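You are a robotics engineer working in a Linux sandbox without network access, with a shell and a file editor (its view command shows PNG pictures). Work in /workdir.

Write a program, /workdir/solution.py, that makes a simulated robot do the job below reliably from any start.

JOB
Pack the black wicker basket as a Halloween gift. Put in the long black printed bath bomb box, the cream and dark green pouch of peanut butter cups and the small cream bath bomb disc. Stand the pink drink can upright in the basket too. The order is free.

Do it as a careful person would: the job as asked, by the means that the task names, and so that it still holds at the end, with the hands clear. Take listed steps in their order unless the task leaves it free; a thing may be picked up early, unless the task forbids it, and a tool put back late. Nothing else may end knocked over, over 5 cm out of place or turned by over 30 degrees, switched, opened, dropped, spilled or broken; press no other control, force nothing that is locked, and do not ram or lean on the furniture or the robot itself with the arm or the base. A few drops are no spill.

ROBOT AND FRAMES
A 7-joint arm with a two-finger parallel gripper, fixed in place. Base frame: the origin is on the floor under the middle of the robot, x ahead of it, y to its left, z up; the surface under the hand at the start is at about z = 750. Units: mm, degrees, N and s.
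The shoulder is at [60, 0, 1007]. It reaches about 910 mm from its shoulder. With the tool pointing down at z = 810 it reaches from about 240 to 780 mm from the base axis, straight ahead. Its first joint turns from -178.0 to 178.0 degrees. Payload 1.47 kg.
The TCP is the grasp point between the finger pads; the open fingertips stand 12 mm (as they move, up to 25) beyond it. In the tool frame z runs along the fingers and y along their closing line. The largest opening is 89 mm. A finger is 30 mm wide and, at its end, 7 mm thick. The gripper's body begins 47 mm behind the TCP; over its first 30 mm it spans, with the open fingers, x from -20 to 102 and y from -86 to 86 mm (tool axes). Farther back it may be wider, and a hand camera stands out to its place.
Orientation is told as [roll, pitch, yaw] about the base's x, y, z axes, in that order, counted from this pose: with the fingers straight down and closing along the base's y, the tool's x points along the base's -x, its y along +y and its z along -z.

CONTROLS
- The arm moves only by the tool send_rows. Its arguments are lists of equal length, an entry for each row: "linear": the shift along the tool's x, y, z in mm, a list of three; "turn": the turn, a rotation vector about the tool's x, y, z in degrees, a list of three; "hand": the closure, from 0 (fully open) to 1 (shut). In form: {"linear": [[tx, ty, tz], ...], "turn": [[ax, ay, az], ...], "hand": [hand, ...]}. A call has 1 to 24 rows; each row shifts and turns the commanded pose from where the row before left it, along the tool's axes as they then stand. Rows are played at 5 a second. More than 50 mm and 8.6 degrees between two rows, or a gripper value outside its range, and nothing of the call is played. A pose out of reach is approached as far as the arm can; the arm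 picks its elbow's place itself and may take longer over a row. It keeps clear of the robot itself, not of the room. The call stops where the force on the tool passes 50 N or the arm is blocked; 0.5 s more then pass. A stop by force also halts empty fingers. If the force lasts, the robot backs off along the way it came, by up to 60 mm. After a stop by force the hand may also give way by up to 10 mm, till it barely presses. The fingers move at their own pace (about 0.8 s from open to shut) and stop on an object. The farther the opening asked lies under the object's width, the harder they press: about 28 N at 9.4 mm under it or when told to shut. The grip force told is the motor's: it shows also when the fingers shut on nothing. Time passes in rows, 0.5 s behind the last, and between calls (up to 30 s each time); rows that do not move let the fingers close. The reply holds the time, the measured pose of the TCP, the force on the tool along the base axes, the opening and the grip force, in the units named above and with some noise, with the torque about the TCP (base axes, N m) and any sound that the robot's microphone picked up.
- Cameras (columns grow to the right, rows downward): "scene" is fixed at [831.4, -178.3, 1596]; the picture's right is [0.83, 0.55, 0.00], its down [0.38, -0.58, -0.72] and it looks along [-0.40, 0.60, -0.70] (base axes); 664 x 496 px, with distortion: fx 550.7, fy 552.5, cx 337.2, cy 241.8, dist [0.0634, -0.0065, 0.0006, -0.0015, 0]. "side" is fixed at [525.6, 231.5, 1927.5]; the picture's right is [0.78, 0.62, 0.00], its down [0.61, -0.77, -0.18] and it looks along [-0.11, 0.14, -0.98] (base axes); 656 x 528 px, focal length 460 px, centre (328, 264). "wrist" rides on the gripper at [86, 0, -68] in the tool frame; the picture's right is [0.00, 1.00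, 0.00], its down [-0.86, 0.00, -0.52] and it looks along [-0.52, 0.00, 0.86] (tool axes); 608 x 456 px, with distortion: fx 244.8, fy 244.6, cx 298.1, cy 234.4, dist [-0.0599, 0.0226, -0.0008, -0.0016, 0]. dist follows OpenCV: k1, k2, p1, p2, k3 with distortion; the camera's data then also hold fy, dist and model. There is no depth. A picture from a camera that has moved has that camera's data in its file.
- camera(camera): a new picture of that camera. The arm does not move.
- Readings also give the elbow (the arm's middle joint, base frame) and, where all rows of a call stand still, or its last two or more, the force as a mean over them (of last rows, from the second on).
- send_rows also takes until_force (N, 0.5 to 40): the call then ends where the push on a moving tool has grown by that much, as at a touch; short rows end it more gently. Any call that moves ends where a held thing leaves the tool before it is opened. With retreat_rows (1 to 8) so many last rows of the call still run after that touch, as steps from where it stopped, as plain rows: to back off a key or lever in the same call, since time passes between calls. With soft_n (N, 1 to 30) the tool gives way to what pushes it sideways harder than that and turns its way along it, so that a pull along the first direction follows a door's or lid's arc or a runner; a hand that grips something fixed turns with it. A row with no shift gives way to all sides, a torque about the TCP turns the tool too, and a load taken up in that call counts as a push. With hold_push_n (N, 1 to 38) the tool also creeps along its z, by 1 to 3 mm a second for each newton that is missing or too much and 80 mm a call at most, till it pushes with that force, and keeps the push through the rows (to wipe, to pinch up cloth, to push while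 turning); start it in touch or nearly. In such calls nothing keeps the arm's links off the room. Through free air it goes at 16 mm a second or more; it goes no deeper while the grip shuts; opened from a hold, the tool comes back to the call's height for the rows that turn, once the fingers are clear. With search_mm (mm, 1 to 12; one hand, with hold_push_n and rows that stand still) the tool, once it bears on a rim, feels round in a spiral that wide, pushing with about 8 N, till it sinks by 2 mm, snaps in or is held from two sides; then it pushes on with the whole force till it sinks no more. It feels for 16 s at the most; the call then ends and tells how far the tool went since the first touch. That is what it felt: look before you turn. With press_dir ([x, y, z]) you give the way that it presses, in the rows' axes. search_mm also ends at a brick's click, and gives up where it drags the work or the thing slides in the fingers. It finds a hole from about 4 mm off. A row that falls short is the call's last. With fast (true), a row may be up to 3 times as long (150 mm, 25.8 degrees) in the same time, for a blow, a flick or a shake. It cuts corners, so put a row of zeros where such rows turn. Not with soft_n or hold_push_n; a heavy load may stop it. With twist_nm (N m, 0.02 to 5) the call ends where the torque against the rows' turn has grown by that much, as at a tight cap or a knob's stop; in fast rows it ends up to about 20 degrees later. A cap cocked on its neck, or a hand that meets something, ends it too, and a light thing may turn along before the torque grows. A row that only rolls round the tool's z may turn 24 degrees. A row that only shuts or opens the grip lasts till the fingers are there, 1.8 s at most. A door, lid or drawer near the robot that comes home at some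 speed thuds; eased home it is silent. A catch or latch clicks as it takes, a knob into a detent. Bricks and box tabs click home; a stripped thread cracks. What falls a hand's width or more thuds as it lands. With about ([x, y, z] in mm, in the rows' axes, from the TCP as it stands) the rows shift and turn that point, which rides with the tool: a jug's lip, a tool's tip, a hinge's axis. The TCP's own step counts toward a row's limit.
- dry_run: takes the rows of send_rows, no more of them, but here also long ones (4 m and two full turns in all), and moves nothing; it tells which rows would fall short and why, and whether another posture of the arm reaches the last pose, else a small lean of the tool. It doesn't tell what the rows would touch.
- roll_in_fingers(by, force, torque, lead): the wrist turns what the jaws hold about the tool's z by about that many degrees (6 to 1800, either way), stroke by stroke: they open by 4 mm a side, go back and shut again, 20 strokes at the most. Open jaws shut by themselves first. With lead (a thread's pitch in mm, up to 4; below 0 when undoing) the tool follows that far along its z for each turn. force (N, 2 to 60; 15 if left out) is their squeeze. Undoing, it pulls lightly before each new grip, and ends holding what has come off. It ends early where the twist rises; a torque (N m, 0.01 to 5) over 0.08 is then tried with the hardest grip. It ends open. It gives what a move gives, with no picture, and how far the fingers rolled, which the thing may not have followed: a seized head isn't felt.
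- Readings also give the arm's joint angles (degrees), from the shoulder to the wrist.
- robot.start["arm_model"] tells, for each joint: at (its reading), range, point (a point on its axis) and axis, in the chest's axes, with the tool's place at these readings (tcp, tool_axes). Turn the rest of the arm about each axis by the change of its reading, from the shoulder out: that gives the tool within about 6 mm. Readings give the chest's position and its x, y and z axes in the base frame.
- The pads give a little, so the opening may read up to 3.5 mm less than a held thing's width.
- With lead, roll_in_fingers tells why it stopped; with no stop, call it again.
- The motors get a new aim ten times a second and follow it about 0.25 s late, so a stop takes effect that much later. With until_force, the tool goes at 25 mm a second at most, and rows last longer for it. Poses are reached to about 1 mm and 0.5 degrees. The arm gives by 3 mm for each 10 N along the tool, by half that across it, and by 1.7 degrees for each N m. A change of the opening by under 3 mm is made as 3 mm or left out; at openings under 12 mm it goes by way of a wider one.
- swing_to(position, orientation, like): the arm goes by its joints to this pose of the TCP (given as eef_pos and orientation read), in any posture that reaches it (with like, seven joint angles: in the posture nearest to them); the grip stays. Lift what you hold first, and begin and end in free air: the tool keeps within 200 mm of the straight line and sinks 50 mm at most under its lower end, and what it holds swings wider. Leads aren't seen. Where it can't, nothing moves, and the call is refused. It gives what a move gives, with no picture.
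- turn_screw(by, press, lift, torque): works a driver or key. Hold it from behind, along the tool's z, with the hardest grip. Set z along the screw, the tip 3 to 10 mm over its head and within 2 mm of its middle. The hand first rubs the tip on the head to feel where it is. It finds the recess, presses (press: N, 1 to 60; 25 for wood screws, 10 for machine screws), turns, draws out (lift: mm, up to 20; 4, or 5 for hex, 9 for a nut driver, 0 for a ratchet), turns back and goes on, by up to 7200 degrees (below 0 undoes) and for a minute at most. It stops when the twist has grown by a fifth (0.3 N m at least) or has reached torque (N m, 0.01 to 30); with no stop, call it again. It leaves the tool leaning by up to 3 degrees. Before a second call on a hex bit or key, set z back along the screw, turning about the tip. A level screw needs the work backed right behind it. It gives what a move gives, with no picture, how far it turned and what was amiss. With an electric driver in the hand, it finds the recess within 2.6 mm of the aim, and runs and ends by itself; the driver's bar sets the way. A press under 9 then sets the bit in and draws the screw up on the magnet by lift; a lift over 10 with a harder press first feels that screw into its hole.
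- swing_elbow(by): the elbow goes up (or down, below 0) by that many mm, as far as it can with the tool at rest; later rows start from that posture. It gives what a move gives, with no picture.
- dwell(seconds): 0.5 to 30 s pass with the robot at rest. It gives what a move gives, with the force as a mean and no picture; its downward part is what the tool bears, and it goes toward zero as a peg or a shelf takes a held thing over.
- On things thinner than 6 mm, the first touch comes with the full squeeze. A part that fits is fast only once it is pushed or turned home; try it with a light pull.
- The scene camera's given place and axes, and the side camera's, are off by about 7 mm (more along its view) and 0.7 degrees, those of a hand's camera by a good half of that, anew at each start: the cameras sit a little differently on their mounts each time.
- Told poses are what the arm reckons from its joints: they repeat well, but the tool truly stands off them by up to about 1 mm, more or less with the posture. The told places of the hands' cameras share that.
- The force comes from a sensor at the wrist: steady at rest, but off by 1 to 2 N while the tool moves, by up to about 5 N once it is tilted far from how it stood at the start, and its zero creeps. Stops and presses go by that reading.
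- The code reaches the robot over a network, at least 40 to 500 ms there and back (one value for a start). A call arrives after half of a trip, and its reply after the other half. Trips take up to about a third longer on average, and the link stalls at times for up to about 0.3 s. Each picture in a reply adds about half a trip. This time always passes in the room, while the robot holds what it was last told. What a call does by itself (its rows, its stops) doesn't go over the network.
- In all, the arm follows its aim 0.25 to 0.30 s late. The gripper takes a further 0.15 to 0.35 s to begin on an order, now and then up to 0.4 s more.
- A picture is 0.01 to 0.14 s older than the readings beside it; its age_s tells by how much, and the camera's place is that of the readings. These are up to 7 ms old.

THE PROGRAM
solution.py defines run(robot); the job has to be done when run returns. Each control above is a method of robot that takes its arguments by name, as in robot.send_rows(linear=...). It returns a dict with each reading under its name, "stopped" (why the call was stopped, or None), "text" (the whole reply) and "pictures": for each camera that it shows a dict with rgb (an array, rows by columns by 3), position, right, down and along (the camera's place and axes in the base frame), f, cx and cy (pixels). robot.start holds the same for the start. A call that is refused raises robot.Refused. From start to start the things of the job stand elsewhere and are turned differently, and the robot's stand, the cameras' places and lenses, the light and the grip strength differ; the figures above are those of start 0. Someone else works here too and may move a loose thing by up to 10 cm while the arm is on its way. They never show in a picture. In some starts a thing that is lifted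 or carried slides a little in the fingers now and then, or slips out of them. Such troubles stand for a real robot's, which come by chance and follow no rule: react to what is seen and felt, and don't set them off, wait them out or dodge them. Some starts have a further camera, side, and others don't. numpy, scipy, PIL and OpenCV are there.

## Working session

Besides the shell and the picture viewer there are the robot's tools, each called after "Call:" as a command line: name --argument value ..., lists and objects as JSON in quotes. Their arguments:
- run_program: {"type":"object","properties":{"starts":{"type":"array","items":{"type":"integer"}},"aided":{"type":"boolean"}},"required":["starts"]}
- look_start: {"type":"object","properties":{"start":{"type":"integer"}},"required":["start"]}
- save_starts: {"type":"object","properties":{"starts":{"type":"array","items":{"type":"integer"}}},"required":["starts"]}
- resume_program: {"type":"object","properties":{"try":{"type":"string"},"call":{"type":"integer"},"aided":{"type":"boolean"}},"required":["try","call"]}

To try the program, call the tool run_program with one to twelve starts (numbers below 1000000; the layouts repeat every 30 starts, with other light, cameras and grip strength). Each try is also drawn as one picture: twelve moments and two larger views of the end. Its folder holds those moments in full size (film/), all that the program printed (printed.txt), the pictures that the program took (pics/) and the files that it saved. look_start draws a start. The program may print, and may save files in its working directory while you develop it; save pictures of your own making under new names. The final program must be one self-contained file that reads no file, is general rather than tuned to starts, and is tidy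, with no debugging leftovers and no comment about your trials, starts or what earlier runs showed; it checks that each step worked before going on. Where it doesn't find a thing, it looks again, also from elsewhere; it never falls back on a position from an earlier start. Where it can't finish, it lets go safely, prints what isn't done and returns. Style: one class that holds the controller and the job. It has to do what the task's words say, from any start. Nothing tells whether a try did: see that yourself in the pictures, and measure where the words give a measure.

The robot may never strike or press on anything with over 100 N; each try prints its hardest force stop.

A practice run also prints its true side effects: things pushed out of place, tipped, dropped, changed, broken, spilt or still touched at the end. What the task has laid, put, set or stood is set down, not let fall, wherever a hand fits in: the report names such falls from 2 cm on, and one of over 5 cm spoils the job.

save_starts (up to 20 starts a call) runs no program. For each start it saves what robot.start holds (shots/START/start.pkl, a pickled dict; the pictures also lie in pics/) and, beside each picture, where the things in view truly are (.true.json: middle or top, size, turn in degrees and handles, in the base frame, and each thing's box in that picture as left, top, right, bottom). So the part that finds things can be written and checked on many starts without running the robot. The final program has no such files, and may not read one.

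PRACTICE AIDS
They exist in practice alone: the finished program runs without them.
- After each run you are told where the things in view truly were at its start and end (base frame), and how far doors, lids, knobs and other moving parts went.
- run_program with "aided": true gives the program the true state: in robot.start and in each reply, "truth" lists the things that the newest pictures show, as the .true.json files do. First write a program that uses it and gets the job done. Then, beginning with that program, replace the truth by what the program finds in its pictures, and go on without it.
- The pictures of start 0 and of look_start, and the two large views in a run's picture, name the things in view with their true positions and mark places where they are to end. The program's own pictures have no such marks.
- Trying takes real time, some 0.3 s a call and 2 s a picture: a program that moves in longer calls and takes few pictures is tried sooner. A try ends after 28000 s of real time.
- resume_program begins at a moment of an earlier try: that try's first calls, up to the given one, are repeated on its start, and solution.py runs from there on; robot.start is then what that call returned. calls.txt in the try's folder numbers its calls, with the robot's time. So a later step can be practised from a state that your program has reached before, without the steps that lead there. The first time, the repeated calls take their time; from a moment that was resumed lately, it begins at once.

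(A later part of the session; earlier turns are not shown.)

View /workdir/runs/078_start446/film.png

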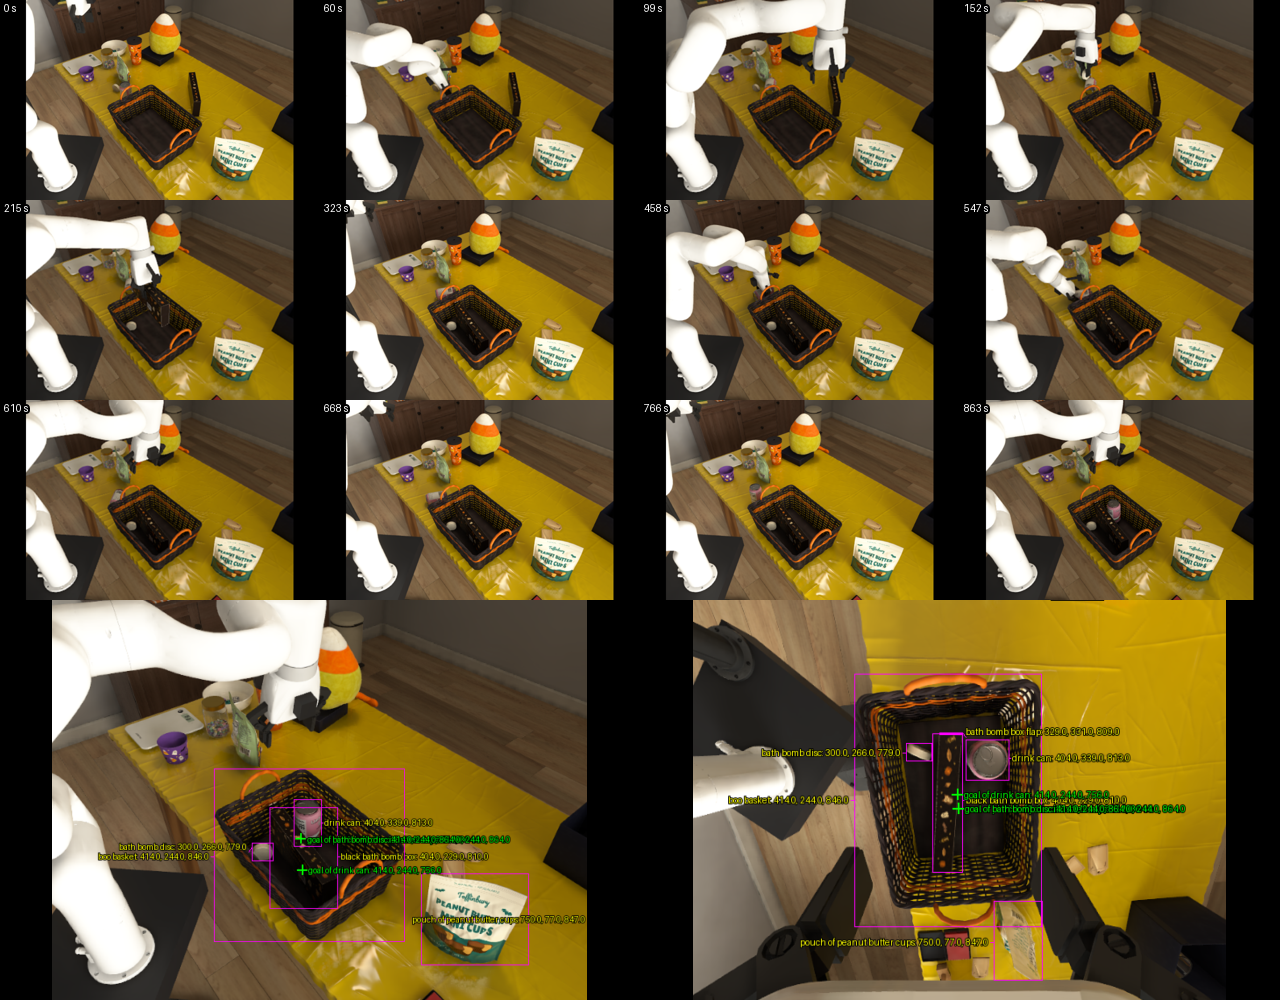

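```bash
cd /workdir && cmp core.py core_v13.py; cp core.py solution.py && python3 -c "import ast,sys; ast.parse(open('solution.py').read()); print('ok')" && wc solution.py && awk 'length>120' solution.py | wc -l && grep -n "open(\|imwrite\|np.save\|pickle\|truth" solution.py; ls runs | tail -5
```

```text
ok
 1367  8565 73286 solution.py
0
077_start454
077_start455
077_start456
077_start457
078_start446
```

```bash
cd /workdir && sed -n 1,420p solution.py
```

```text
"""Pack the Halloween basket: bath bomb disc, bath bomb box, drink can (upright) and pouch.

The hand's camera surveys the table. Shape models are fitted to the outlines in its pictures,
and everything else on the table becomes a height map. Each thing is then gripped, carried and
set down along a path that is checked for reach and room, and the basket is looked at again.
Lengths are in mm, angles in degrees, forces in N.
"""
import contextlib
import itertools
from collections import Counter
from types import SimpleNamespace as Record

import cv2
import numpy as np
from scipy.optimize import least_squares
from scipy.spatial import ConvexHull
from scipy.spatial.transform import Rotation


# ---------------------------------------------------------------- geometry helpers

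def unit(v):
    return v / np.maximum(np.linalg.norm(v, axis=-1, keepdims=True), 1e-9)


def dot(a, b):
    return np.sum(a * b, axis=-1)


def turn(axes, degrees):
    return Rotation.from_euler(axes, degrees, degrees=True).as_matrix()


def wrap(degrees, period=360):
    return (degrees + period / 2) % period - period / 2


def ramp(x, zero, one):
    return np.clip((x - zero) / (one - zero), 0, 1)


def round_kernel(radius):
    return cv2.getStructuringElement(cv2.MORPH_ELLIPSE, (2 * radius + 1, 2 * radius + 1))


def corners(xs, ys, zs):
    return np.array(list(itertools.product(xs, ys, zs)), float)


def circle(radius, z):
    a = np.radians(np.arange(0, 360, 18))
    return np.c_[radius * np.cos(a), radius * np.sin(a), np.full(len(a), z)]


def rounded_rectangle(half_x, half_y, radius, z):
    a = np.radians([0, 30, 60, 90])
    quarter = np.c_[half_x - radius + radius * np.cos(a), half_y - radius + radius * np.sin(a)]
    return np.array([[sx * x, sy * y, z] for sx in (-1, 1) for sy in (-1, 1) for x, y in quarter])


def lens(half_x, back, front, seam, z):
    """Cross-section of the pouch: two arcs that meet in its side seams."""
    t = np.array([-1, -0.75, -0.4, 0, 0.4, 0.75, 1])
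    return np.array([[half_x * s, seam + (y - seam) * (1 - s * s), z] for s in t for y in (back, front)])


def skin(parts, spacing):
    """Points spread over the surfaces of convex parts."""
    points = []
    for part in parts:
        for a, b, c in part[ConvexHull(part).simplices]:
            n = int(max(np.linalg.norm([b - a, c - a, c - b], axis=1)) / spacing * 2) + 1
            i, j = np.triu_indices(n + 1)
            points.append(a + np.outer(i, b - a) / n + np.outer(n - j, c - a) / n)
    points = np.concatenate(list(parts) + points)
    keep = np.unique(np.round(points / spacing), axis=0, return_index=True)[1]
    return np.concatenate(list(parts) + [points[keep]])


# ---------------------------------------------------------------- the robot

SHOULDER = np.array([60.0, 0.0, 1007.0])
UPPER_ARM, FOREARM = 297.7, 351.2
WRIST_BACK, WRIST_SIDE = 247.0, 76.0   # from the TCP to the middle of the wrist
MAX_SPAN, MIN_SPAN = 641.0, 215.0      # usable distances from shoulder to wrist
HAND_DOWN = np.diag([-1.0, 1.0, -1.0])
FULL_OPENING = 89.0
UP = np.array([0.0, 0.0, 1.0])
HAND_BODY = [
    np.r_[corners((-20, 20), (-52, 52), (-47,)), corners((-36, 36), (-52, 52), (-100, -150))],
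    np.r_[circle(50, -150), circle(55, -290)],                    # wrist
    corners((-58, -30), (-20, 20), (-85, -165)),                  # box on the hand's back
    corners((66, 108), (-20, 20), (-100, -48)),                   # camera
    np.r_[corners((75, 105), (-10, 10), (-100,)), corners((30, 55), (-10, 10), (-160,))],
]


def finger_parts(opening):
    """Convex parts of both fingers and their links, in the tool frame."""
    pad = opening / 2
    joint = -91 + np.sqrt(55**2 - (pad - 9) ** 2)
    parts = []
    for s in (-1, 1):
        tip = corners((-15, 15), (s * pad, s * (pad + 7)), (joint + 61,))
        root = corners((-15, 15), (s * pad, s * (pad + 13)), (joint + 24,))
        knob = corners((-16, 16), (s * (pad + 33),), (joint + 13,))
        knuckle = corners((-16, 16), (s * (pad + 12), s * (pad + 41)), (joint,))
        pivot = corners((-17, 17), (s * 20, s * 52), (-97,))
        parts += [np.r_[tip, root], np.r_[root, knob, knuckle], np.r_[knuckle, pivot]]
    return parts


def posture(pos, rot):
    """Elbow-up joint angles for tool poses, and the wrist's place as seen from the shoulder."""
    x, z = rot[..., 0], rot[..., 2]
    wrist = back = pos - WRIST_BACK * z - SHOULDER
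    for _ in range(8):
        span = np.clip(np.linalg.norm(wrist, axis=-1), 60, UPPER_ARM + FOREARM - 0.01)
        swing = np.arctan2(wrist[..., 1], wrist[..., 0])
        rise = np.arctan2(wrist[..., 2], np.hypot(wrist[..., 0], wrist[..., 1]))
        upper = rise + np.arccos((UPPER_ARM**2 + span**2 - FOREARM**2) / (2 * UPPER_ARM * span))
        lower = rise - np.arccos((FOREARM**2 + span**2 - UPPER_ARM**2) / (2 * FOREARM * span)) - np.radians(12.75)
        fore = np.stack([np.cos(lower) * np.cos(swing), np.cos(lower) * np.sin(swing), np.sin(lower)], -1)
        side = np.stack([-np.sin(swing), np.cos(swing), 0 * swing], -1)
        ahead = unit(np.cross(z, side))
        bend = dot(fore, ahead)[..., None]
        sideways = fore - dot(fore, z)[..., None] * z - bend * ahead
        out = unit(ahead * (bend**2 + 0.02) + sideways * bend)    # damped where the wrist is straight
        wrist = back - WRIST_SIDE * out
    hinge = np.cross(out, z)
    shoulder = np.radians(79.84) - upper
    joints = [swing, shoulder, 0 * swing, np.pi / 2 - shoulder - lower,
              np.arctan2(dot(np.cross(side, hinge), fore), dot(side, hinge)),
              np.arctan2(dot(fore, out), dot(fore, z)),
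              np.arctan2(dot(np.cross(out, x), z), dot(out, x))]
    return np.degrees(np.stack(joints, -1)), wrist


def reachable(pos, rot):
    joints, wrist = posture(pos, rot)
    span = np.linalg.norm(wrist, axis=-1)
    return ((span < MAX_SPAN) & (span > MIN_SPAN) & (np.hypot(wrist[..., 0], wrist[..., 1]) > 170)
            & (wrist[..., 2] > -90) & (abs(joints[..., 0]) < 125) & (abs(joints[..., 4]) < 100)
            & (joints[..., 5] > -15) & (joints[..., 5] < 135) & (abs(joints[..., 6]) < 165))


def drawn_in(pos, rot):
    """The tool positions, moved towards the robot as far as the arm's length needs."""
    pos = np.array(pos, float)
    inward = -unit((pos - SHOULDER) * [1, 1, 0])
    for _ in range(12):
        excess = np.linalg.norm(posture(pos, rot)[1], axis=-1) - (MAX_SPAN - 1)
        if np.all(excess < 0.3):
            break
        pos += inward * np.maximum(excess, 0)[..., None]
    return pos


# ---------------------------------------------------------------- the things

TABLE_Z = 750.0
BASKET_FLOOR_Z = 756.0
RIM_HEIGHT, HANDLE_HEIGHT = 144.0, 193.0
_POUCH_TOP = np.r_[lens(78, -14, 28, -1, 28), lens(82, 14, 19, -3, 97.5)]

# Convex parts of each thing as it stands, about its middle, with x along its length.
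SHAPES = {
    "basket": [np.r_[rounded_rectangle(163, 113, 22, -72), rounded_rectangle(184, 134, 22, 64),
                     rounded_rectangle(180, 130, 22, 72)]],
    "disc": [(np.r_[circle(25, -8), circle(25, 8)][:, [0, 2, 1]] - [0, 0, 1.5]).clip([-25, -8, -23.5])],
    "box": [corners((-126, 126), (-18, 18), (-54, 54))],
    "can": [np.r_[circle(27, -57.5), circle(33, -50), circle(33, 44), circle(27, 57.5)]],
    "pouch": [np.r_[lens(70, -26, 30, 0, -97.5), lens(75, -35, 37, 0, -40), lens(78, -14, 28, -1, 28)],
              _POUCH_TOP[_POUCH_TOP[:, 0] <= 0], _POUCH_TOP[_POUCH_TOP[:, 0] >= 0]],
}
TITLES = {"disc": "bath bomb disc", "box": "bath bomb box", "can": "drink can",
          "pouch": "pouch of peanut butter cups", "basket": "basket"}

# The ways a thing can rest: its turn from standing, its middle's height, the period of its yaw.
RESTS = {
    "basket": {"standing": (np.eye(3), 72, 180)},
    "disc": {"standing": (np.eye(3), 23.5, 180), "lying": (turn("x", 90), 8, 15)},
    "box": {"standing": (np.eye(3), 54, 180), "lying": (turn("x", 90), 18, 180)},
    "can": {"standing": (np.eye(3), 57.5, 15), "lying": (turn("y", 90), 33, 180)},
    "pouch": {"standing": (np.eye(3), 97.5, 360), "lying": (turn("x", 94), 30, 360)},
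}


def grip_kind(width, opening, height, top, **choices):
    """A way to grip: the thing's width there, the opening to come with, the TCP's height over the ground,
    and the height that the hand's body has to clear.

    The choices, in the thing's frame: yaws of the fingers' flat sides, tilts of the hand in that plane, leans
    and skews out of it and an offset aside (which the thing follows as the fingers close), offsets along it,
    how much higher the grip may be, the rest in which the thing is set down, and what this way costs extra.
    """
    usual = dict(yaws=(0, 180), tilts=range(-40, 41, 5), leans=(0,), skews=(0,), aside=0, along=(0,), slack=12,
                 ends="standing", extra=0)
    return Record(width=width, opening=opening, height=height, top=top, **{**usual, **choices})


ANY_YAW, ANY_LEAN = range(0, 360, 15), range(-30, 31, 3)
UNDER_RIM = dict(tilts=range(-35, -14, 5), along=(0, -9), extra=70)    # slanting in under the basket's rim
GRIPS = {
    ("disc", "standing"): [grip_kind(16, 48, 33, 47),
                           grip_kind(50, 76, 31, 47, yaws=(90, 270), extra=45),    # its round rim gives less hold
                           grip_kind(16, 64, 33, 47, skews=(-30, -15, 15, 30)),
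                           grip_kind(16, 56, 33, 0, skews=range(-45, 46, 15), **UNDER_RIM),
                           grip_kind(50, 70, 31, 0, yaws=(90, 270), **UNDER_RIM)],
    ("disc", "lying"): [grip_kind(50, 76, 26, 16, yaws=ANY_YAW, ends="lying"),
                        grip_kind(50, 70, 26, 0, yaws=ANY_YAW, ends="lying", **UNDER_RIM)],
    ("box", "standing"): [grip_kind(36, 76, 80, 108, leans=ANY_LEAN, along=(0, -25, 25)),
                          grip_kind(36, 54, 80, 108, along=(0, -25, 25), slack=16, extra=40)],
    ("can", "standing"): [grip_kind(66, 89, 85, 115, yaws=ANY_YAW),
                          grip_kind(66, 89, 85, 0, yaws=ANY_YAW, **UNDER_RIM)],
    ("can", "lying"): [grip_kind(66, 89, 35, 0, yaws=(0,), tilts=range(35, 61, 5), along=(22,)),
                       grip_kind(66, 80, 35, 66, leans=range(-30, 31, 10), along=(0, -20, 20), ends="lying",
                                 extra=200)],
    ("pouch", "standing"): [grip_kind(2, 89, 177, 195, leans=ANY_LEAN, slack=4),
                            grip_kind(2, 89, 177, 195, leans=ANY_LEAN, skews=(-25, -18, -10, 10, 18, 25), aside=5,
                                      tilts=range(-45, 46, 5), slack=8)],
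}
RAISING_GRIP = np.array([22, 0, 2]), turn("y", 45) @ HAND_DOWN    # on the lying can, from its top end

# The fingertips' way (along, outwards, up) from their touch on the edge of the lying box till it stands.
TIPPING_STROKE = np.r_[[[0, 0, -3.5], [0, 12, -3], [0, 24, -5]], np.linspace([0, 36, -27], [0, 46, -24], 4)]
# The hand's poses for that: its spin from having the camera outwards, its lean outwards, and its opening.
TIPPING_HANDS = [(0, 10, 24), (0, 20, 24), (45, 22, 0), (90, 22, 0), (90, 31, 0)]

# Where each thing is meant to stand (along and across the basket, turn), in the order of packing.
SLOTS = {"disc": (-85, -48, 0), "box": (0, -19, -9), "can": (-76, 59, 0), "pouch": (66, 49, -9)}

# Viewpoints of the survey: azimuth from the table's middle, radius, height, tilt and roll.
SURVEY = ([(a, 450, 1230, 33, 0) for a in (-60, -20, 20, 60)] + [(a, 660, 1190, 28, 0) for a in (51, 17, -17, -51)]
          + [(-25, 520, 1150, 5, -100), (25, 520, 1150, 5, 100)])

# The map of the table: square cells, rows along y and columns along x.
CELL = 4.0
MAP_ORIGIN = np.array([-500.0, -1100.0])
MAP_SIZE = (425, 550)
MAP_X, MAP_Y = np.meshgrid(MAP_ORIGIN[0] + CELL * np.arange(MAP_SIZE[0]),
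                           MAP_ORIGIN[1] + CELL * np.arange(MAP_SIZE[1]))
MAP_RADIUS = np.hypot(MAP_X - SHOULDER[0], MAP_Y - SHOULDER[1])
LEVEL, LEVELS = 6.0, 70       # the room above the table is mapped in layers
TRAVEL_Z = 1130.0             # the empty hand swings at this height or above
CARRY_GAPS = {"disc": 22, "can": 35, "box": 47, "pouch": 47}    # room under a carried thing, which may slide down


def placed(name, rest, xy, yaw, inside=False):
    """A thing resting on the table or on the basket's floor."""
    tipped, height, _ = RESTS[name][rest]
    c, s = np.cos(np.radians(yaw)), np.sin(np.radians(yaw))
    frame = np.array([[c, -s, 0], [s, c, 0], [0, 0, 1]])
    ground = BASKET_FLOOR_Z if inside else TABLE_Z
    return Record(name=name, rest=rest, yaw=yaw, inside=inside, ground=ground, frame=frame,
                  rot=frame @ tipped, pos=np.array([xy[0], xy[1], ground + height]))


def parts_of(thing):
    return [part @ thing.rot.T + thing.pos for part in SHAPES[thing.name]]


def visible_parts(thing):
    """The parts that stand out in a picture: of the black box in the black basket, only its printed top."""
    parts = parts_of(thing)
    if thing.name == "box" and thing.inside:
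        return [parts[0][parts[0][:, 2] > thing.pos[2]]]
    return parts


def to_cells(points):
    return np.round((points[..., :2] - MAP_ORIGIN) / CELL).astype(np.int32)


def covers(region, points):
    """Whether all the points lie over that region of the map."""
    return region[tuple(to_cells(points).clip(0, np.array(MAP_SIZE) - 1).T[::-1])].all()


def bearing(point):
    return np.degrees(np.arctan2(point[1] - SHOULDER[1], point[0] - SHOULDER[0]))


def viewpoint(azimuth, radius, z, tilt, roll=0):
    """A tool pose over the table. Rolled by 0, the camera is on the hand's far side; tilted by 31, it looks down."""
    pos = SHOULDER * [1, 1, 0] + turn("z", azimuth) @ [radius, 0, z]
    return pos, turn("z", azimuth + roll) @ turn("y", -tilt) @ turn("z", 180) @ HAND_DOWN


def upward(pos, rot, z):
    """The path straight up to height z, as far as the arm's length lets it be straight."""
    rises = np.linspace(0, max(z - pos[2], 0), 2 + int(max(z - pos[2], 0) / 25))
    rots = np.tile(rot, (len(rises), 1, 1))
    return drawn_in(pos + np.outer(rises, UP), rots), rots


def across(start, goal, long_way):
    """The path between two tool poses, round the robot; the hand spins the short or the long way."""
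    change = goal[1] @ start[1].T
    x, y, z, w = Rotation.from_matrix(change).as_quat()
    spin = wrap(2 * np.degrees(np.arctan2(z, w)))
    tip = Rotation.from_matrix(turn("z", -spin) @ change).as_rotvec()
    spin -= 360 * np.sign(spin) * long_way
    t = np.linspace(0, 1, 2 + int(max(np.linalg.norm(goal[0] - start[0]) / 25, abs(spin) / 6,
                                      np.degrees(np.linalg.norm(tip)) / 3)))
    rots = turn("z", spin * t[:, None]) @ Rotation.from_rotvec(np.outer(t, tip)).as_matrix() @ start[1]
    ends = [[bearing(p), np.hypot(*(p - SHOULDER)[:2]), p[2]] for p in (start[0], goal[0])]
    azimuth, radius, z = np.linspace(*ends, len(t)).T
    pos = np.c_[radius * np.cos(np.radians(azimuth)), radius * np.sin(np.radians(azimuth)), z] + SHOULDER * [1, 1, 0]
    return drawn_in(pos, rots), rots


def joined(*paths):
    return tuple(np.concatenate(halves) for halves in zip(*paths))


def part_of(path, start, end):
    return path[0][start:end], path[1][start:end]


def backward(path):
    return path[0][::-1], path[1][::-1]


def swept(points, path):
    """Points of the tool frame at each pose of the path."""
    return points @ path[1].transpose(0, 2, 1) + path[0][:, None]


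def squeeze(room, wanted):
    """The cost of having less room than wanted."""
    return np.where(room < 1, np.inf, 150 * np.maximum(1 - room / wanted, 0) ** 2)


def wrist_cost(pos, rot):
    """The cost of having the last joint far round."""
    roll = abs(posture(pos, rot)[0][..., 6])
    return 0.1 * roll + 1.5 * np.maximum(roll - 140, 0)


class Setback(Exception):
    """A step did not go as planned; the scene has to be looked at afresh."""


class BasketPacker:
    def __init__(self, robot):
        self.robot = robot
        self.note(robot.start)
        self.closure = 0.0
        self.mount = None                     # correction of the hand camera's told pose
        self.cloth_colours = {}               # per camera, as last seen
        self.scene_views = []                 # the table as the survey found it
        self.things = {}
        self.basket = None
        self.held = None
        self.snagged = False
        self.table = None
        self.clutter = None
        self.skins = {name: skin(parts, 10) for name, parts in SHAPES.items() if name != "basket"}
        self.handled = Counter()              # how often each thing has been gripped
        self.shifted = Counter()              # how often it has been carried to another spot on the table
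        self.vain = Counter()                 # how often in a row its turn has come without a grip
        self.fallen = set()                   # the things that have slipped out and not been set down since
        self.left_fallen = set()              # those that seem to lie in the basket, out of the fingers' reach
        self.confirmed = set()                # the things that have been seen in the basket
        self.last_seen = {}
        self.hand_skins = {}
        self.room_map = None

    # ------------------------------------------------------------ pictures

    def look(self):
        """A view from the hand's camera, without what the hand hides."""
        hidden = [part @ self.rot.T + self.pos for part in finger_parts(self.opening) + HAND_BODY[:1]]
        return self.make_view("wrist", self.robot.camera(camera="wrist"), hidden)

    def look_at_scene(self):
        return self.make_view("scene", self.robot.camera(camera="scene"))

    def make_view(self, camera, reply, hidden=()):
        """An undistorted picture with its colour classes; hidden are parts that block the view."""
        picture = reply["pictures"][camera]
        lens_matrix = np.array([[picture["f"], 0, picture["cx"]],
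                                [0, picture.get("fy", picture["f"]), picture["cy"]], [0, 0, 1]])
        rgb = np.ascontiguousarray(picture["rgb"], np.uint8)
        rgb = cv2.undistort(rgb, lens_matrix, np.array(picture.get("dist", [0] * 5), float))
        view = Record(camera=camera, rgb=rgb, lens=lens_matrix, hidden=hidden,
                      told_eye=np.array(picture["position"], float),
                      told_axes=np.c_[picture["right"], picture["down"], picture["along"]])
        self.classify(view)
        self.aim(view)
        return view

    def aim(self, view):
        """Set the view's projection from the mount correction, and mask what the hand hides."""
        mount = np.zeros(6) if self.mount is None or view.camera != "wrist" else self.mount
        view.eye = view.told_eye + view.told_axes @ mount[:3]
        view.project = view.lens @ (view.told_axes @ Rotation.from_rotvec(mount[3:], degrees=True).as_matrix()).T
        view.free = (view.rgb.max(axis=2) > 0) & ~self.mask(view, view.hidden, 22 if self.mount is None else 9)

    def classify(self, view):
        """Soft colour classes of the pixels, with the yellow cloth as the reference for the light."""
        rgb = view.rgb.astype(np.float32) + 1
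        red, green, blue = rgb.transpose(2, 0, 1)
        yellow = (blue < 0.33 * green) & (green > 0.68 * red) & (green < 1.05 * red) & (red > 70)
        if yellow.sum() > 8000:    # the camera flattens highlights, so dim and bright pixels have their own cast
            reds, casts = red[yellow], (green / red / 0.84)[yellow]
            dim = reds <= max(200, np.percentile(reds, 3))
            self.cloth_colours[view.camera] = np.median(reds), np.median(casts[dim]), np.median(casts)
        cloth_red, dim_cast, bright_cast = map(float, self.cloth_colours.get(view.camera, (190, 1, 1)))
        cast = dim_cast + (bright_cast - dim_cast) * ramp(red, 200, max(cloth_red, 210))
        g, b = green / red / cast, blue / green / cast
        light = np.maximum(red, green) / cloth_red
        view.cloth = ramp(b, 0.55, 0.25) * ramp(g, 0.66, 0.74) * ramp(g, 1.02, 0.95) * ramp(light, 0.3, 0.5)
        view.dark = ramp(light, 0.55, 0.3) * (1 - view.cloth)
        pale = ramp(b, 0.25, 0.55) * ramp(light, 0.3, 0.45)
        view.green = pale * ramp(g - 0.3 * b, 0.74, 0.8) * ramp(red, 250, 235)
        view.cream = pale * ramp(g - 0.17 * b, 0.7, 0.745) * (1 - view.green)
        view.ivory = ramp(b, 0.25, 0.45) * ramp(light, 0.3, 0.45) * ramp(g - 0.17 * b, 0.67, 0.72) * (1 - view.green)
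        view.teal = ramp(g, 1.05, 1.2) * ramp(light, 0.65, 0.5) * ramp(light, 0.08, 0.14)
```

Call:
run_program --starts '[458,459,460,461,462,463,464,465,466,467,468,469]' --aided false

```text
start 458: the program ran to its end; ended at 359 s after 167 calls; force stops 0; side effects: none; picture: runs/079_start458/film.png
truly, at the start (base frame, mm): black bath bomb box middle [790.0, -140.0, 804.0], turned 37.0 degrees; boo basket middle [415.0, -120.0, 846.0], turned 90.0 degrees; pouch of peanut butter cups middle [384.0, -402.0, 847.0], turned 171.0 degrees; drink can middle [394.0, 344.0, 807.0], turned -123.0 degrees; basket top [415.0, -120.0, 756.0], turned 90.0 degrees; bath bomb disc middle [337.0, 226.0, 773.0], turned 41.0 degrees
truly, at the end (base frame, mm): black bath bomb box middle [399.0, -123.0, 810.0], turned -98.0 degrees; boo basket middle [415.0, -120.0, 846.0], turned 90.0 degrees; pouch of peanut butter cups middle [459.0, -198.0, 848.0]; drink can middle [476.0, -52.0, 813.0], turned -174.0 degrees; basket top [415.0, -120.0, 756.0], turned 90.0 degrees; bath bomb disc middle [355.0, -35.0, 779.0], turned 0.0 degrees
truly, parts that move: bath bomb box flap turns from 0 (shut) to 150 (open) degrees: 0 at the start, 0 to 0 on the way, 0 at the end; ink pad lid turns from 0 (shut) to 180 (open) degrees: 180 at the start, 180 to 180 on the way, 180 at the end
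Setback: stopped in row 11: the held thing left the tool; the commanded pose is now the measured one.
The basket is packed.

start 459: the program ran to its end; ended at 282 s after 126 calls; force stops 0; side effects: none; picture: runs/079_start459/film.png
truly, at the start (base frame, mm): black bath bomb box middle [657.0, -483.0, 804.0], turned 49.0 degrees; boo basket middle [350.0, -237.0, 846.0], turned 45.0 degrees; pouch of peanut butter cups middle [184.0, -627.0, 847.0], turned 175.0 degrees; drink can middle [711.0, -135.0, 807.0], turned 10.0 degrees; basket top [350.0, -237.0, 756.0], turned 45.0 degrees; bath bomb disc middle [466.0, 22.0, 773.0], turned 152.0 degrees
truly, at the end (base frame, mm): black bath bomb box middle [339.0, -223.0, 810.0], turned 36.0 degrees; boo basket middle [350.0, -237.0, 846.0], turned 45.0 degrees; pouch of peanut butter cups middle [340.0, -334.0, 851.0]; drink can middle [441.0, -232.0, 813.0], turned -35.0 degrees; basket top [350.0, -237.0, 756.0], turned 45.0 degrees; bath bomb disc middle [368.0, -130.0, 779.0], turned 150.0 degrees; bath bomb box flap middle [441.0, -149.0, 809.0], turned to 0.0 degrees (shut 0.0, open 150.0)
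truly, parts that move: bath bomb box flap turns from 0 (shut) to 150 (open) degrees: 0 at the start, 0 to 0 on the way, 0 at the end; pumpkin lamp button slides from 0 (shut) to 2 (open) mm: -0 at the start, -0 to -0 on the way, -0 at the end; ink pad lid turns from 0 (shut) to 180 (open) degrees: 180 at the start, 180 to 180 on the way, 180 at the end
The basket is packed.

start 460: the program ran to its end; ended at 277 s after 130 calls; force stops 0; side effects: none; picture: runs/079_start460/film.png
truly, at the start (base frame, mm): black bath bomb box middle [648.0, 70.0, 804.0], turned -114.0 degrees; boo basket middle [415.0, -120.0, 846.0], turned 90.0 degrees; pouch of peanut butter cups middle [620.0, -568.0, 847.0], turned 77.0 degrees; drink can middle [679.0, 326.0, 807.0], turned 122.0 degrees; basket top [415.0, -120.0, 756.0], turned 90.0 degrees; bath bomb disc middle [340.0, 401.0, 773.0], turned -111.0 degrees
truly, at the end (base frame, mm): black bath bomb box middle [395.0, -129.0, 810.0], turned -99.0 degrees; boo basket middle [415.0, -120.0, 846.0], turned 90.0 degrees; pouch of peanut butter cups middle [456.0, -195.0, 851.0]; drink can middle [471.0, -44.0, 813.0], turned 99.0 degrees; basket top [415.0, -120.0, 756.0], turned 90.0 degrees; bath bomb disc middle [349.0, -38.0, 779.0], turned 0.0 degrees
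truly, parts that move: bath bomb box flap turns from 0 (shut) to 150 (open) degrees: 0 at the start, 0 to 0 on the way, 0 at the end; ink pad lid turns from 0 (shut) to 180 (open) degrees: 180 at the start, 180 to 180 on the way, 180 at the end; kitchen scale tare button slides from 0 (shut) to 2 (open) mm: -0 at the start, -0 to -0 on the way, -0 at the end; pumpkin lamp button slides from 0 (shut) to 2 (open) mm: -0 at the start, -0 to -0 on the way, -0 at the end
The basket is packed.

start 461: the program ran to its end; ended at 319 s after 129 calls; force stops 0; side effects: none; picture: runs/079_start461/film.png
truly, at the start (base frame, mm): black bath bomb box middle [637.0, -456.0, 804.0], turned 132.0 degrees; boo basket middle [279.0, -308.0, 846.0], turned 45.0 degrees; pouch of peanut butter cups middle [99.0, -744.0, 847.0], turned 135.0 degrees; drink can middle [551.0, -214.0, 807.0], turned -14.0 degrees; basket top [279.0, -308.0, 756.0], turned 45.0 degrees; bath bomb disc middle [523.0, 51.0, 773.0], turned 76.0 degrees
truly, at the end (base frame, mm): black bath bomb box middle [269.0, -294.0, 810.0], turned 36.0 degrees; boo basket middle [279.0, -308.0, 846.0], turned 45.0 degrees; pouch of peanut butter cups middle [260.0, -391.0, 851.0]; drink can middle [370.0, -302.0, 813.0], turned 32.0 degrees; basket top [279.0, -308.0, 756.0], turned 45.0 degrees; bath bomb disc middle [301.0, -197.0, 779.0], turned -75.0 degrees; bath bomb box flap middle [371.0, -219.0, 809.0], turned to 0.0 degrees (shut 0.0, open 150.0)
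truly, parts that move: bath bomb box flap turns from 0 (shut) to 150 (open) degrees: 0 at the start, 0 to 0 on the way, 0 at the end; ink pad lid turns from 0 (shut) to 180 (open) degrees: 180 at the start, 180 to 180 on the way, 180 at the end; pumpkin lamp button slides from 0 (shut) to 2 (open) mm: -0 at the start, -0 to -0 on the way, -0 at the end
The basket is packed.

start 462: the program ran to its end; ended at 555 s after 251 calls; force stops 0; side effects: none; picture: runs/079_start462/film.png
truly, at the start (base frame, mm): black bath bomb box middle [547.0, 596.0, 804.0], turned -164.0 degrees; boo basket middle [484.0, 244.0, 846.0], turned 135.0 degrees; pouch of peanut butter cups middle [793.0, 127.0, 847.0], turned 171.0 degrees; drink can middle [300.0, 505.0, 807.0], turned 69.0 degrees; basket top [484.0, 244.0, 756.0], turned 135.0 degrees; bath bomb disc middle [269.0, 378.0, 773.0], turned 136.0 degrees
truly, at the end (base frame, mm): black bath bomb box middle [473.0, 225.0, 810.0], turned 126.0 degrees; boo basket middle [486.0, 242.0, 846.0], turned 135.0 degrees; pouch of peanut butter cups middle [559.0, 226.0, 851.0]; drink can middle [481.0, 327.0, 813.0], turned 54.0 degrees; basket top [486.0, 242.0, 756.0], turned 135.0 degrees; bath bomb disc middle [97.0, 160.0, 54.0], turned -175.0 degrees; bath bomb box flap middle [398.0, 327.0, 809.0], turned to 0.0 degrees (shut 0.0, open 150.0)
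truly, parts that move: bath bomb box flap turns from 0 (shut) to 150 (open) degrees: 0 at the start, 0 to 0 on the way, 0 at the end; ink pad lid turns from 0 (shut) to 180 (open) degrees: 180 at the start, 180 to 180 on the way, 180 at the end; pumpkin lamp button slides from 0 (shut) to 2 (open) mm: -0 at the start, -0 to -0 on the way, -0 at the end
Setback: stopped in row 14: the held thing left the tool; the commanded pose is now the measured one.
Setback: the bath bomb disc was not found.
Setback: the bath bomb disc was not found.
Setback: the bath bomb disc was not found.
Setback: the bath bomb disc was not found.
Setback: the bath bomb disc fell into the basket and cannot be gripped there.
Not done: the bath bomb disc fell and was not set down by hand.

start 463: the program ran to its end; ended at 288 s after 141 calls; force stops 0; side effects: none; picture: runs/079_start463/film.png
truly, at the start (base frame, mm): black bath bomb box middle [843.0, -163.0, 804.0], turned -14.0 degrees; boo basket middle [515.0, -70.0, 846.0], turned 90.0 degrees; pouch of peanut butter cups middle [576.0, -316.0, 847.0], turned 174.0 degrees; drink can middle [762.0, 232.0, 807.0], turned 173.0 degrees; basket top [515.0, -70.0, 756.0], turned 90.0 degrees; bath bomb disc middle [438.0, 402.0, 773.0], turned 180.0 degrees
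truly, at the end (base frame, mm): black bath bomb box middle [477.0, -69.0, 810.0], turned -107.0 degrees; boo basket middle [515.0, -70.0, 846.0], turned 90.0 degrees; pouch of peanut butter cups middle [520.0, -133.0, 851.0]; drink can middle [572.0, 1.0, 813.0], turned 153.0 degrees; basket top [515.0, -70.0, 756.0], turned 90.0 degrees; bath bomb disc middle [467.0, 27.0, 779.0], turned 90.0 degrees
truly, parts that move: ink pad lid turns from 0 (shut) to 180 (open) degrees: 180 at the start, 180 to 180 on the way, 180 at the end; kitchen scale tare button slides from 0 (shut) to 2 (open) mm: -0 at the start, -0 to -0 on the way, -0 at the end; bath bomb box flap turns from 0 (shut) to 150 (open) degrees: 0 at the start, 0 to 0 on the way, 0 at the end
The basket is packed.

start 464: the program ran to its end; ended at 328 s after 148 calls; force stops 0; side effects: none; picture: runs/079_start464/film.png
truly, at the start (base frame, mm): black bath bomb box middle [566.0, 593.0, 804.0], turned -43.0 degrees; boo basket middle [414.0, 244.0, 846.0], turned 135.0 degrees; pouch of peanut butter cups middle [786.0, 84.0, 847.0], turned -139.0 degrees; drink can middle [322.0, 602.0, 807.0], turned 68.0 degrees; basket top [414.0, 244.0, 756.0], turned 135.0 degrees; bath bomb disc middle [139.0, 397.0, 773.0], turned -144.0 degrees
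truly, at the end (base frame, mm): black bath bomb box middle [389.0, 220.0, 810.0], turned -61.0 degrees; boo basket middle [414.0, 244.0, 846.0], turned 135.0 degrees; pouch of peanut butter cups middle [465.0, 199.0, 851.0]; drink can middle [404.0, 337.0, 813.0], turned 54.0 degrees; basket top [414.0, 244.0, 756.0], turned 135.0 degrees; bath bomb disc middle [306.0, 265.0, 779.0], turned -135.0 degrees
truly, parts that move: bath bomb box flap turns from 0 (shut) to 150 (open) degrees: 0 at the start, 0 to 0 on the way, -0 at the end; ink pad lid turns from 0 (shut) to 180 (open) degrees: 180 at the start, 180 to 180 on the way, 180 at the end; pumpkin lamp button slides from 0 (shut) to 2 (open) mm: -0 at the start, -0 to -0 on the way, -0 at the end
The basket is packed.

start 465: the program ran to its end; ended at 280 s after 128 calls; force stops 0; side effects: none; picture: runs/079_start465/film.png
truly, at the start (base frame, mm): black bath bomb box middle [576.0, -562.0, 804.0], turned -114.0 degrees; boo basket middle [279.0, -308.0, 846.0], turned 45.0 degrees; pouch of peanut butter cups middle [128.0, -750.0, 847.0], turned 95.0 degrees; drink can middle [467.0, 6.0, 807.0], turned 123.0 degrees; basket top [279.0, -308.0, 756.0], turned 45.0 degrees; bath bomb disc middle [414.0, -62.0, 773.0], turned -154.0 degrees
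truly, at the end (base frame, mm): black bath bomb box middle [272.0, -288.0, 810.0], turned 36.0 degrees; boo basket middle [279.0, -308.0, 846.0], turned 45.0 degrees; pouch of peanut butter cups middle [270.0, -376.0, 851.0]; drink can middle [369.0, -299.0, 813.0], turned 76.0 degrees; basket top [279.0, -308.0, 756.0], turned 45.0 degrees; bath bomb disc middle [317.0, -201.0, 779.0], turned 46.0 degrees; bath bomb box flap middle [374.0, -213.0, 809.0], turned to 0.0 degrees (shut 0.0, open 150.0)
truly, parts that move: bath bomb box flap turns from 0 (shut) to 150 (open) degrees: 0 at the start, 0 to 0 on the way, 0 at the end; ink pad lid turns from 0 (shut) to 180 (open) degrees: 180 at the start, 180 to 180 on the way, 180 at the end; pumpkin lamp button slides from 0 (shut) to 2 (open) mm: -0 at the start, -0 to -0 on the way, -0 at the end
The basket is packed.

start 466: the program ran to its end; ended at 697 s after 299 calls; force stops 0; side effects: none; picture: runs/079_start466/film.png
truly, at the start (base frame, mm): black bath bomb box middle [515.0, 622.0, 804.0], turned -162.0 degrees; boo basket middle [378.0, 279.0, 846.0], turned 135.0 degrees; pouch of peanut butter cups middle [767.0, 140.0, 847.0], turned -143.0 degrees; drink can middle [398.0, 680.0, 807.0], turned -140.0 degrees; basket top [378.0, 279.0, 756.0], turned 135.0 degrees; bath bomb disc middle [-15.0, 598.0, 773.0], turned -72.0 degrees; pouch of crispy chocolates middle [131.0, 718.0, 845.0], turned 123.0 degrees
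truly, at the end (base frame, mm): black bath bomb box middle [348.0, 270.0, 810.0], turned -63.0 degrees; boo basket middle [378.0, 279.0, 846.0], turned 135.0 degrees; pouch of peanut butter cups middle [498.0, 272.0, 851.0]; drink can middle [371.0, 364.0, 813.0], turned -173.0 degrees; basket top [378.0, 279.0, 756.0], turned 135.0 degrees; bath bomb disc middle [281.0, 303.0, 779.0], turned 105.0 degrees
truly, parts that move: bath bomb box flap turns from 0 (shut) to 150 (open) degrees: 0 at the start, 0 to 0 on the way, -0 at the end; ink pad lid turns from 0 (shut) to 180 (open) degrees: 180 at the start, 180 to 180 on the way, 180 at the end; kitchen scale tare button slides from 0 (shut) to 2 (open) mm: -0 at the start, -0 to -0 on the way, -0 at the end; pumpkin lamp button slides from 0 (shut) to 2 (open) mm: -0 at the start, -0 to -0 on the way, -0 at the end
Setback: stopped in row 9: the held thing left the tool; the commanded pose is now the measured one.
Setback: stopped in row 17: the held thing left the tool; the commanded pose is now the measured one.
Setback: stopped in row 7: the held thing left the tool; the commanded pose is now the measured one.
Setback: stopped in row 24: the held thing left the tool; the commanded pose is now the measured one.
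The basket is packed.

start 467: the program ran to its end; ended at 337 s after 163 calls; force stops 0; side effects: none; picture: runs/079_start467/film.png
truly, at the start (base frame, mm): black bath bomb box middle [704.0, 525.0, 804.0], turned 31.0 degrees; boo basket middle [414.0, 315.0, 846.0], turned 135.0 degrees; pouch of peanut butter cups middle [816.0, 86.0, 847.0], turned -146.0 degrees; drink can middle [54.0, 657.0, 807.0], turned -13.0 degrees; basket top [414.0, 315.0, 756.0], turned 135.0 degrees; bath bomb disc middle [134.0, 501.0, 773.0], turned -65.0 degrees
truly, at the end (base frame, mm): black bath bomb box middle [400.0, 306.0, 810.0], turned 126.0 degrees; boo basket middle [414.0, 315.0, 846.0], turned 135.0 degrees; pouch of peanut butter cups middle [489.0, 302.0, 850.0]; drink can middle [407.0, 410.0, 813.0], turned -58.0 degrees; basket top [414.0, 315.0, 756.0], turned 135.0 degrees; bath bomb disc middle [310.0, 331.0, 779.0], turned -120.0 degrees; bath bomb box flap middle [325.0, 408.0, 809.0], turned to 0.0 degrees (shut 0.0, open 150.0)
truly, parts that move: ink pad lid turns from 0 (shut) to 180 (open) degrees: 180 at the start, 180 to 180 on the way, 180 at the end; bath bomb box flap turns from 0 (shut) to 150 (open) degrees: 0 at the start, 0 to 0 on the way, 0 at the end; kitchen scale tare button slides from 0 (shut) to 2 (open) mm: -0 at the start, -0 to -0 on the way, -0 at the end; pumpkin lamp button slides from 0 (shut) to 2 (open) mm: -0 at the start, -0 to -0 on the way, -0 at the end
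Setback: the drink can is not where it was.
The basket is packed.

start 468: the program ran to its end; ended at 400 s after 197 calls; force stops 0; side effects: none; picture: runs/079_start468/film.png
truly, at the start (base frame, mm): black bath bomb box middle [636.0, 514.0, 804.0], turned 175.0 degrees; boo basket middle [449.0, 279.0, 846.0], turned 135.0 degrees; pouch of peanut butter cups middle [772.0, 114.0, 847.0], turned 117.0 degrees; drink can middle [387.0, 696.0, 807.0], turned 135.0 degrees; basket top [449.0, 279.0, 756.0], turned 135.0 degrees; bath bomb disc middle [247.0, 448.0, 773.0], turned 87.0 degrees
truly, at the end (base frame, mm): black bath bomb box middle [433.0, 272.0, 810.0], turned -54.0 degrees; boo basket middle [449.0, 279.0, 846.0], turned 135.0 degrees; pouch of peanut butter cups middle [517.0, 276.0, 851.0]; drink can middle [441.0, 370.0, 813.0], turned 130.0 degrees; bath bomb disc middle [342.0, 301.0, 779.0], turned 45.0 degrees; bath bomb box flap middle [508.0, 170.0, 809.0], turned to -0.0 degrees (shut 0.0, open 150.0)
truly, parts that move: bath bomb box flap turns from 0 (shut) to 150 (open) degrees: 0 at the start, 0 to 0 on the way, -0 at the end; ink pad lid turns from 0 (shut) to 180 (open) degrees: 180 at the start, 180 to 180 on the way, 180 at the end; pumpkin lamp button slides from 0 (shut) to 2 (open) mm: -0 at the start, -0 to -0 on the way, -0 at the end
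Setback: the bath bomb disc is not where it was.
Setback: stopped in row 6: the held thing left the tool; the commanded pose is now the measured one.
The basket is packed.

start 469: the program ran to its end; ended at 302 s after 128 calls; force stops 0; side effects: none; picture: runs/079_start469/film.png
truly, at the start (base frame, mm): black bath bomb box middle [809.0, -44.0, 804.0], turned 72.0 degrees; boo basket middle [415.0, -20.0, 846.0], turned 90.0 degrees; pouch of peanut butter cups middle [524.0, -309.0, 847.0], turned -170.0 degrees; drink can middle [447.0, 368.0, 807.0], turned -93.0 degrees; basket top [415.0, -20.0, 756.0], turned 90.0 degrees; bath bomb disc middle [337.0, 334.0, 773.0], turned 33.0 degrees
truly, at the end (base frame, mm): black bath bomb box middle [397.0, -19.0, 810.0], turned 81.0 degrees; boo basket middle [415.0, -20.0, 846.0], turned 90.0 degrees; pouch of peanut butter cups middle [455.0, -94.0, 850.0]; drink can middle [478.0, 48.0, 813.0], turned 176.0 degrees; basket top [415.0, -20.0, 756.0], turned 90.0 degrees; bath bomb disc middle [352.0, 66.0, 779.0], turned -180.0 degrees; bath bomb box flap middle [418.0, 106.0, 809.0], turned to 0.0 degrees (shut 0.0, open 150.0)
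truly, parts that move: bath bomb box flap turns from 0 (shut) to 150 (open) degrees: 0 at the start, 0 to 0 on the way, 0 at the end; ink pad lid turns from 0 (shut) to 180 (open) degrees: 180 at the start, 180 to 180 on the way, 180 at the end; pumpkin lamp button slides from 0 (shut) to 2 (open) mm: -0 at the start, -0 to -0 on the way, -0 at the end
The basket is packed.
```

```bash
cd /workdir && python3 - <<'E'
from PIL import Image, ImageDraw
ims=[]
for k in range(458,470):
    im=Image.open(f'runs/079_start{k}/film.png').convert('RGB').crop((690,600,1230,1000))
    ImageDraw.Draw(im).text((5,385),str(k),fill=(255,0,0))
    ims.append(im)
M=Image.new('RGB',(540*4,400*3))
for i,im in enumerate(ims): M.paste(im,((i%4)*540,(i//4)*400))
M.save('m079.png')
E
cat runs/079_start462/calls.txt | sed -n 1,80p | cut -c1-220; ls runs/079_start462 runs/079_start462/pics | head -120
```

```text
1 3.8 s swing_to
2 4.2 s camera
3 4.8 s camera
4 7.8 s swing_to
5 8.2 s camera
6 10.5 s swing_to
7 11.0 s camera
8 13.8 s swing_to
9 14.2 s camera
10 14.8 s camera
11 18.0 s swing_to
12 18.3 s camera
13 21.2 s swing_to
14 21.5 s camera
15 23.6 s swing_to
16 24.0 s camera
17 26.8 s swing_to
18 27.2 s camera
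19 31.4 s swing_to
20 31.7 s camera
21 37.0 s swing_to
22 37.4 s camera
23 49.2 s swing_to
24 51.1 s send_rows
25 54.3 s send_rows
26 54.7 s camera
27 58.1 s send_rows
28 58.4 s camera
29 61.6 s send_rows
30 62.0 s camera
31 62.7 s camera
32 64.6 s send_rows
33 66.4 s send_rows
34 69.9 s send_rows
35 71.7 s dwell
36 74.7 s send_rows
37 76.8 s send_rows
38 79.4 s swing_to
39 79.8 s camera
40 80.4 s camera
41 82.7 s swing_to
42 83.1 s camera
43 86.0 s swing_to
44 86.4 s camera
45 88.4 s swing_to
46 88.7 s camera
47 89.3 s camera
48 91.5 s swing_to
49 91.9 s camera
50 93.9 s swing_to
51 94.3 s camera
52 97.1 s swing_to
53 97.5 s camera
54 99.6 s swing_to
55 100.0 s camera
56 104.1 s swing_to
57 104.4 s camera
58 109.7 s swing_to
59 110.1 s camera
60 116.9 s swing_to
61 117.2 s camera
62 122.3 s swing_to
63 122.7 s camera
64 129.6 s send_rows
65 132.6 s swing_to
66 132.9 s camera
67 133.5 s camera
68 136.5 s swing_to
69 137.0 s camera
70 139.1 s swing_to
71 139.6 s camera
72 142.5 s swing_to
73 142.8 s camera
74 143.4 s camera
75 145.7 s swing_to
76 146.2 s camera
77 149.0 s swing_to
78 149.4 s camera
79 151.4 s swing_to
80 151.8 s camera
runs/079_start462:
calls.txt
film
film.png
pics
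printed.txt
solution.py

runs/079_start462/pics:
000_scene.json
000_scene.png
000_side.json
000_side.png
000_wrist.json
000_wrist.png
002_wrist.json
002_wrist.png
003_scene.json
003_scene.png
005_wrist.json
005_wrist.png
008_wrist.json
008_wrist.png
010_wrist.json
010_wrist.png
011_scene.json
011_scene.png
013_wrist.json
013_wrist.png
016_wrist.json
016_wrist.png
018_wrist.json
018_wrist.png
021_wrist.json
021_wrist.png
023_wrist.json
023_wrist.png
026_wrist.json
026_wrist.png
032_wrist.json
032_wrist.png
034_wrist.json
034_wrist.png
037_wrist.json
037_wrist.png
038_scene.json
038_scene.png
048_wrist.json
048_wrist.png
049_scene.json
049_scene.png
051_wrist.json
051_wrist.png
054_wrist.json
054_wrist.png
056_wrist.json
056_wrist.png
057_scene.json
057_scene.png
059_wrist.json
059_wrist.png
061_wrist.json
061_wrist.png
064_wrist.json
064_wrist.png
066_wrist.json
066_wrist.png
069_wrist.json
069_wrist.png
072_wrist.json
072_wrist.png
075_wrist.json
075_wrist.png
077_wrist.json
077_wrist.png
081_wrist.json
081_wrist.png
082_scene.json
082_scene.png
084_wrist.json
084_wrist.png
086_wrist.json
086_wrist.png
089_wrist.json
089_wrist.png
090_scene.json
090_scene.png
092_wrist.json
092_wrist.png
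094_wrist.json
094_wrist.png
097_wrist.json
097_wrist.png
099_wrist.json
099_wrist.png
101_wrist.json
101_wrist.png
104_wrist.json
104_wrist.png
107_wrist.json
107_wrist.png
109_wrist.json
109_wrist.png
113_wrist.json
113_wrist.png
114_scene.json
114_scene.png
116_wrist.json
116_wrist.png
118_wrist.json
118_wrist.png
120_wrist.json
120_wrist.png
121_scene.json
121_scene.png
123_wrist.json
123_wrist.png
125_wrist.json
125_wrist.png
127_wrist.json
```

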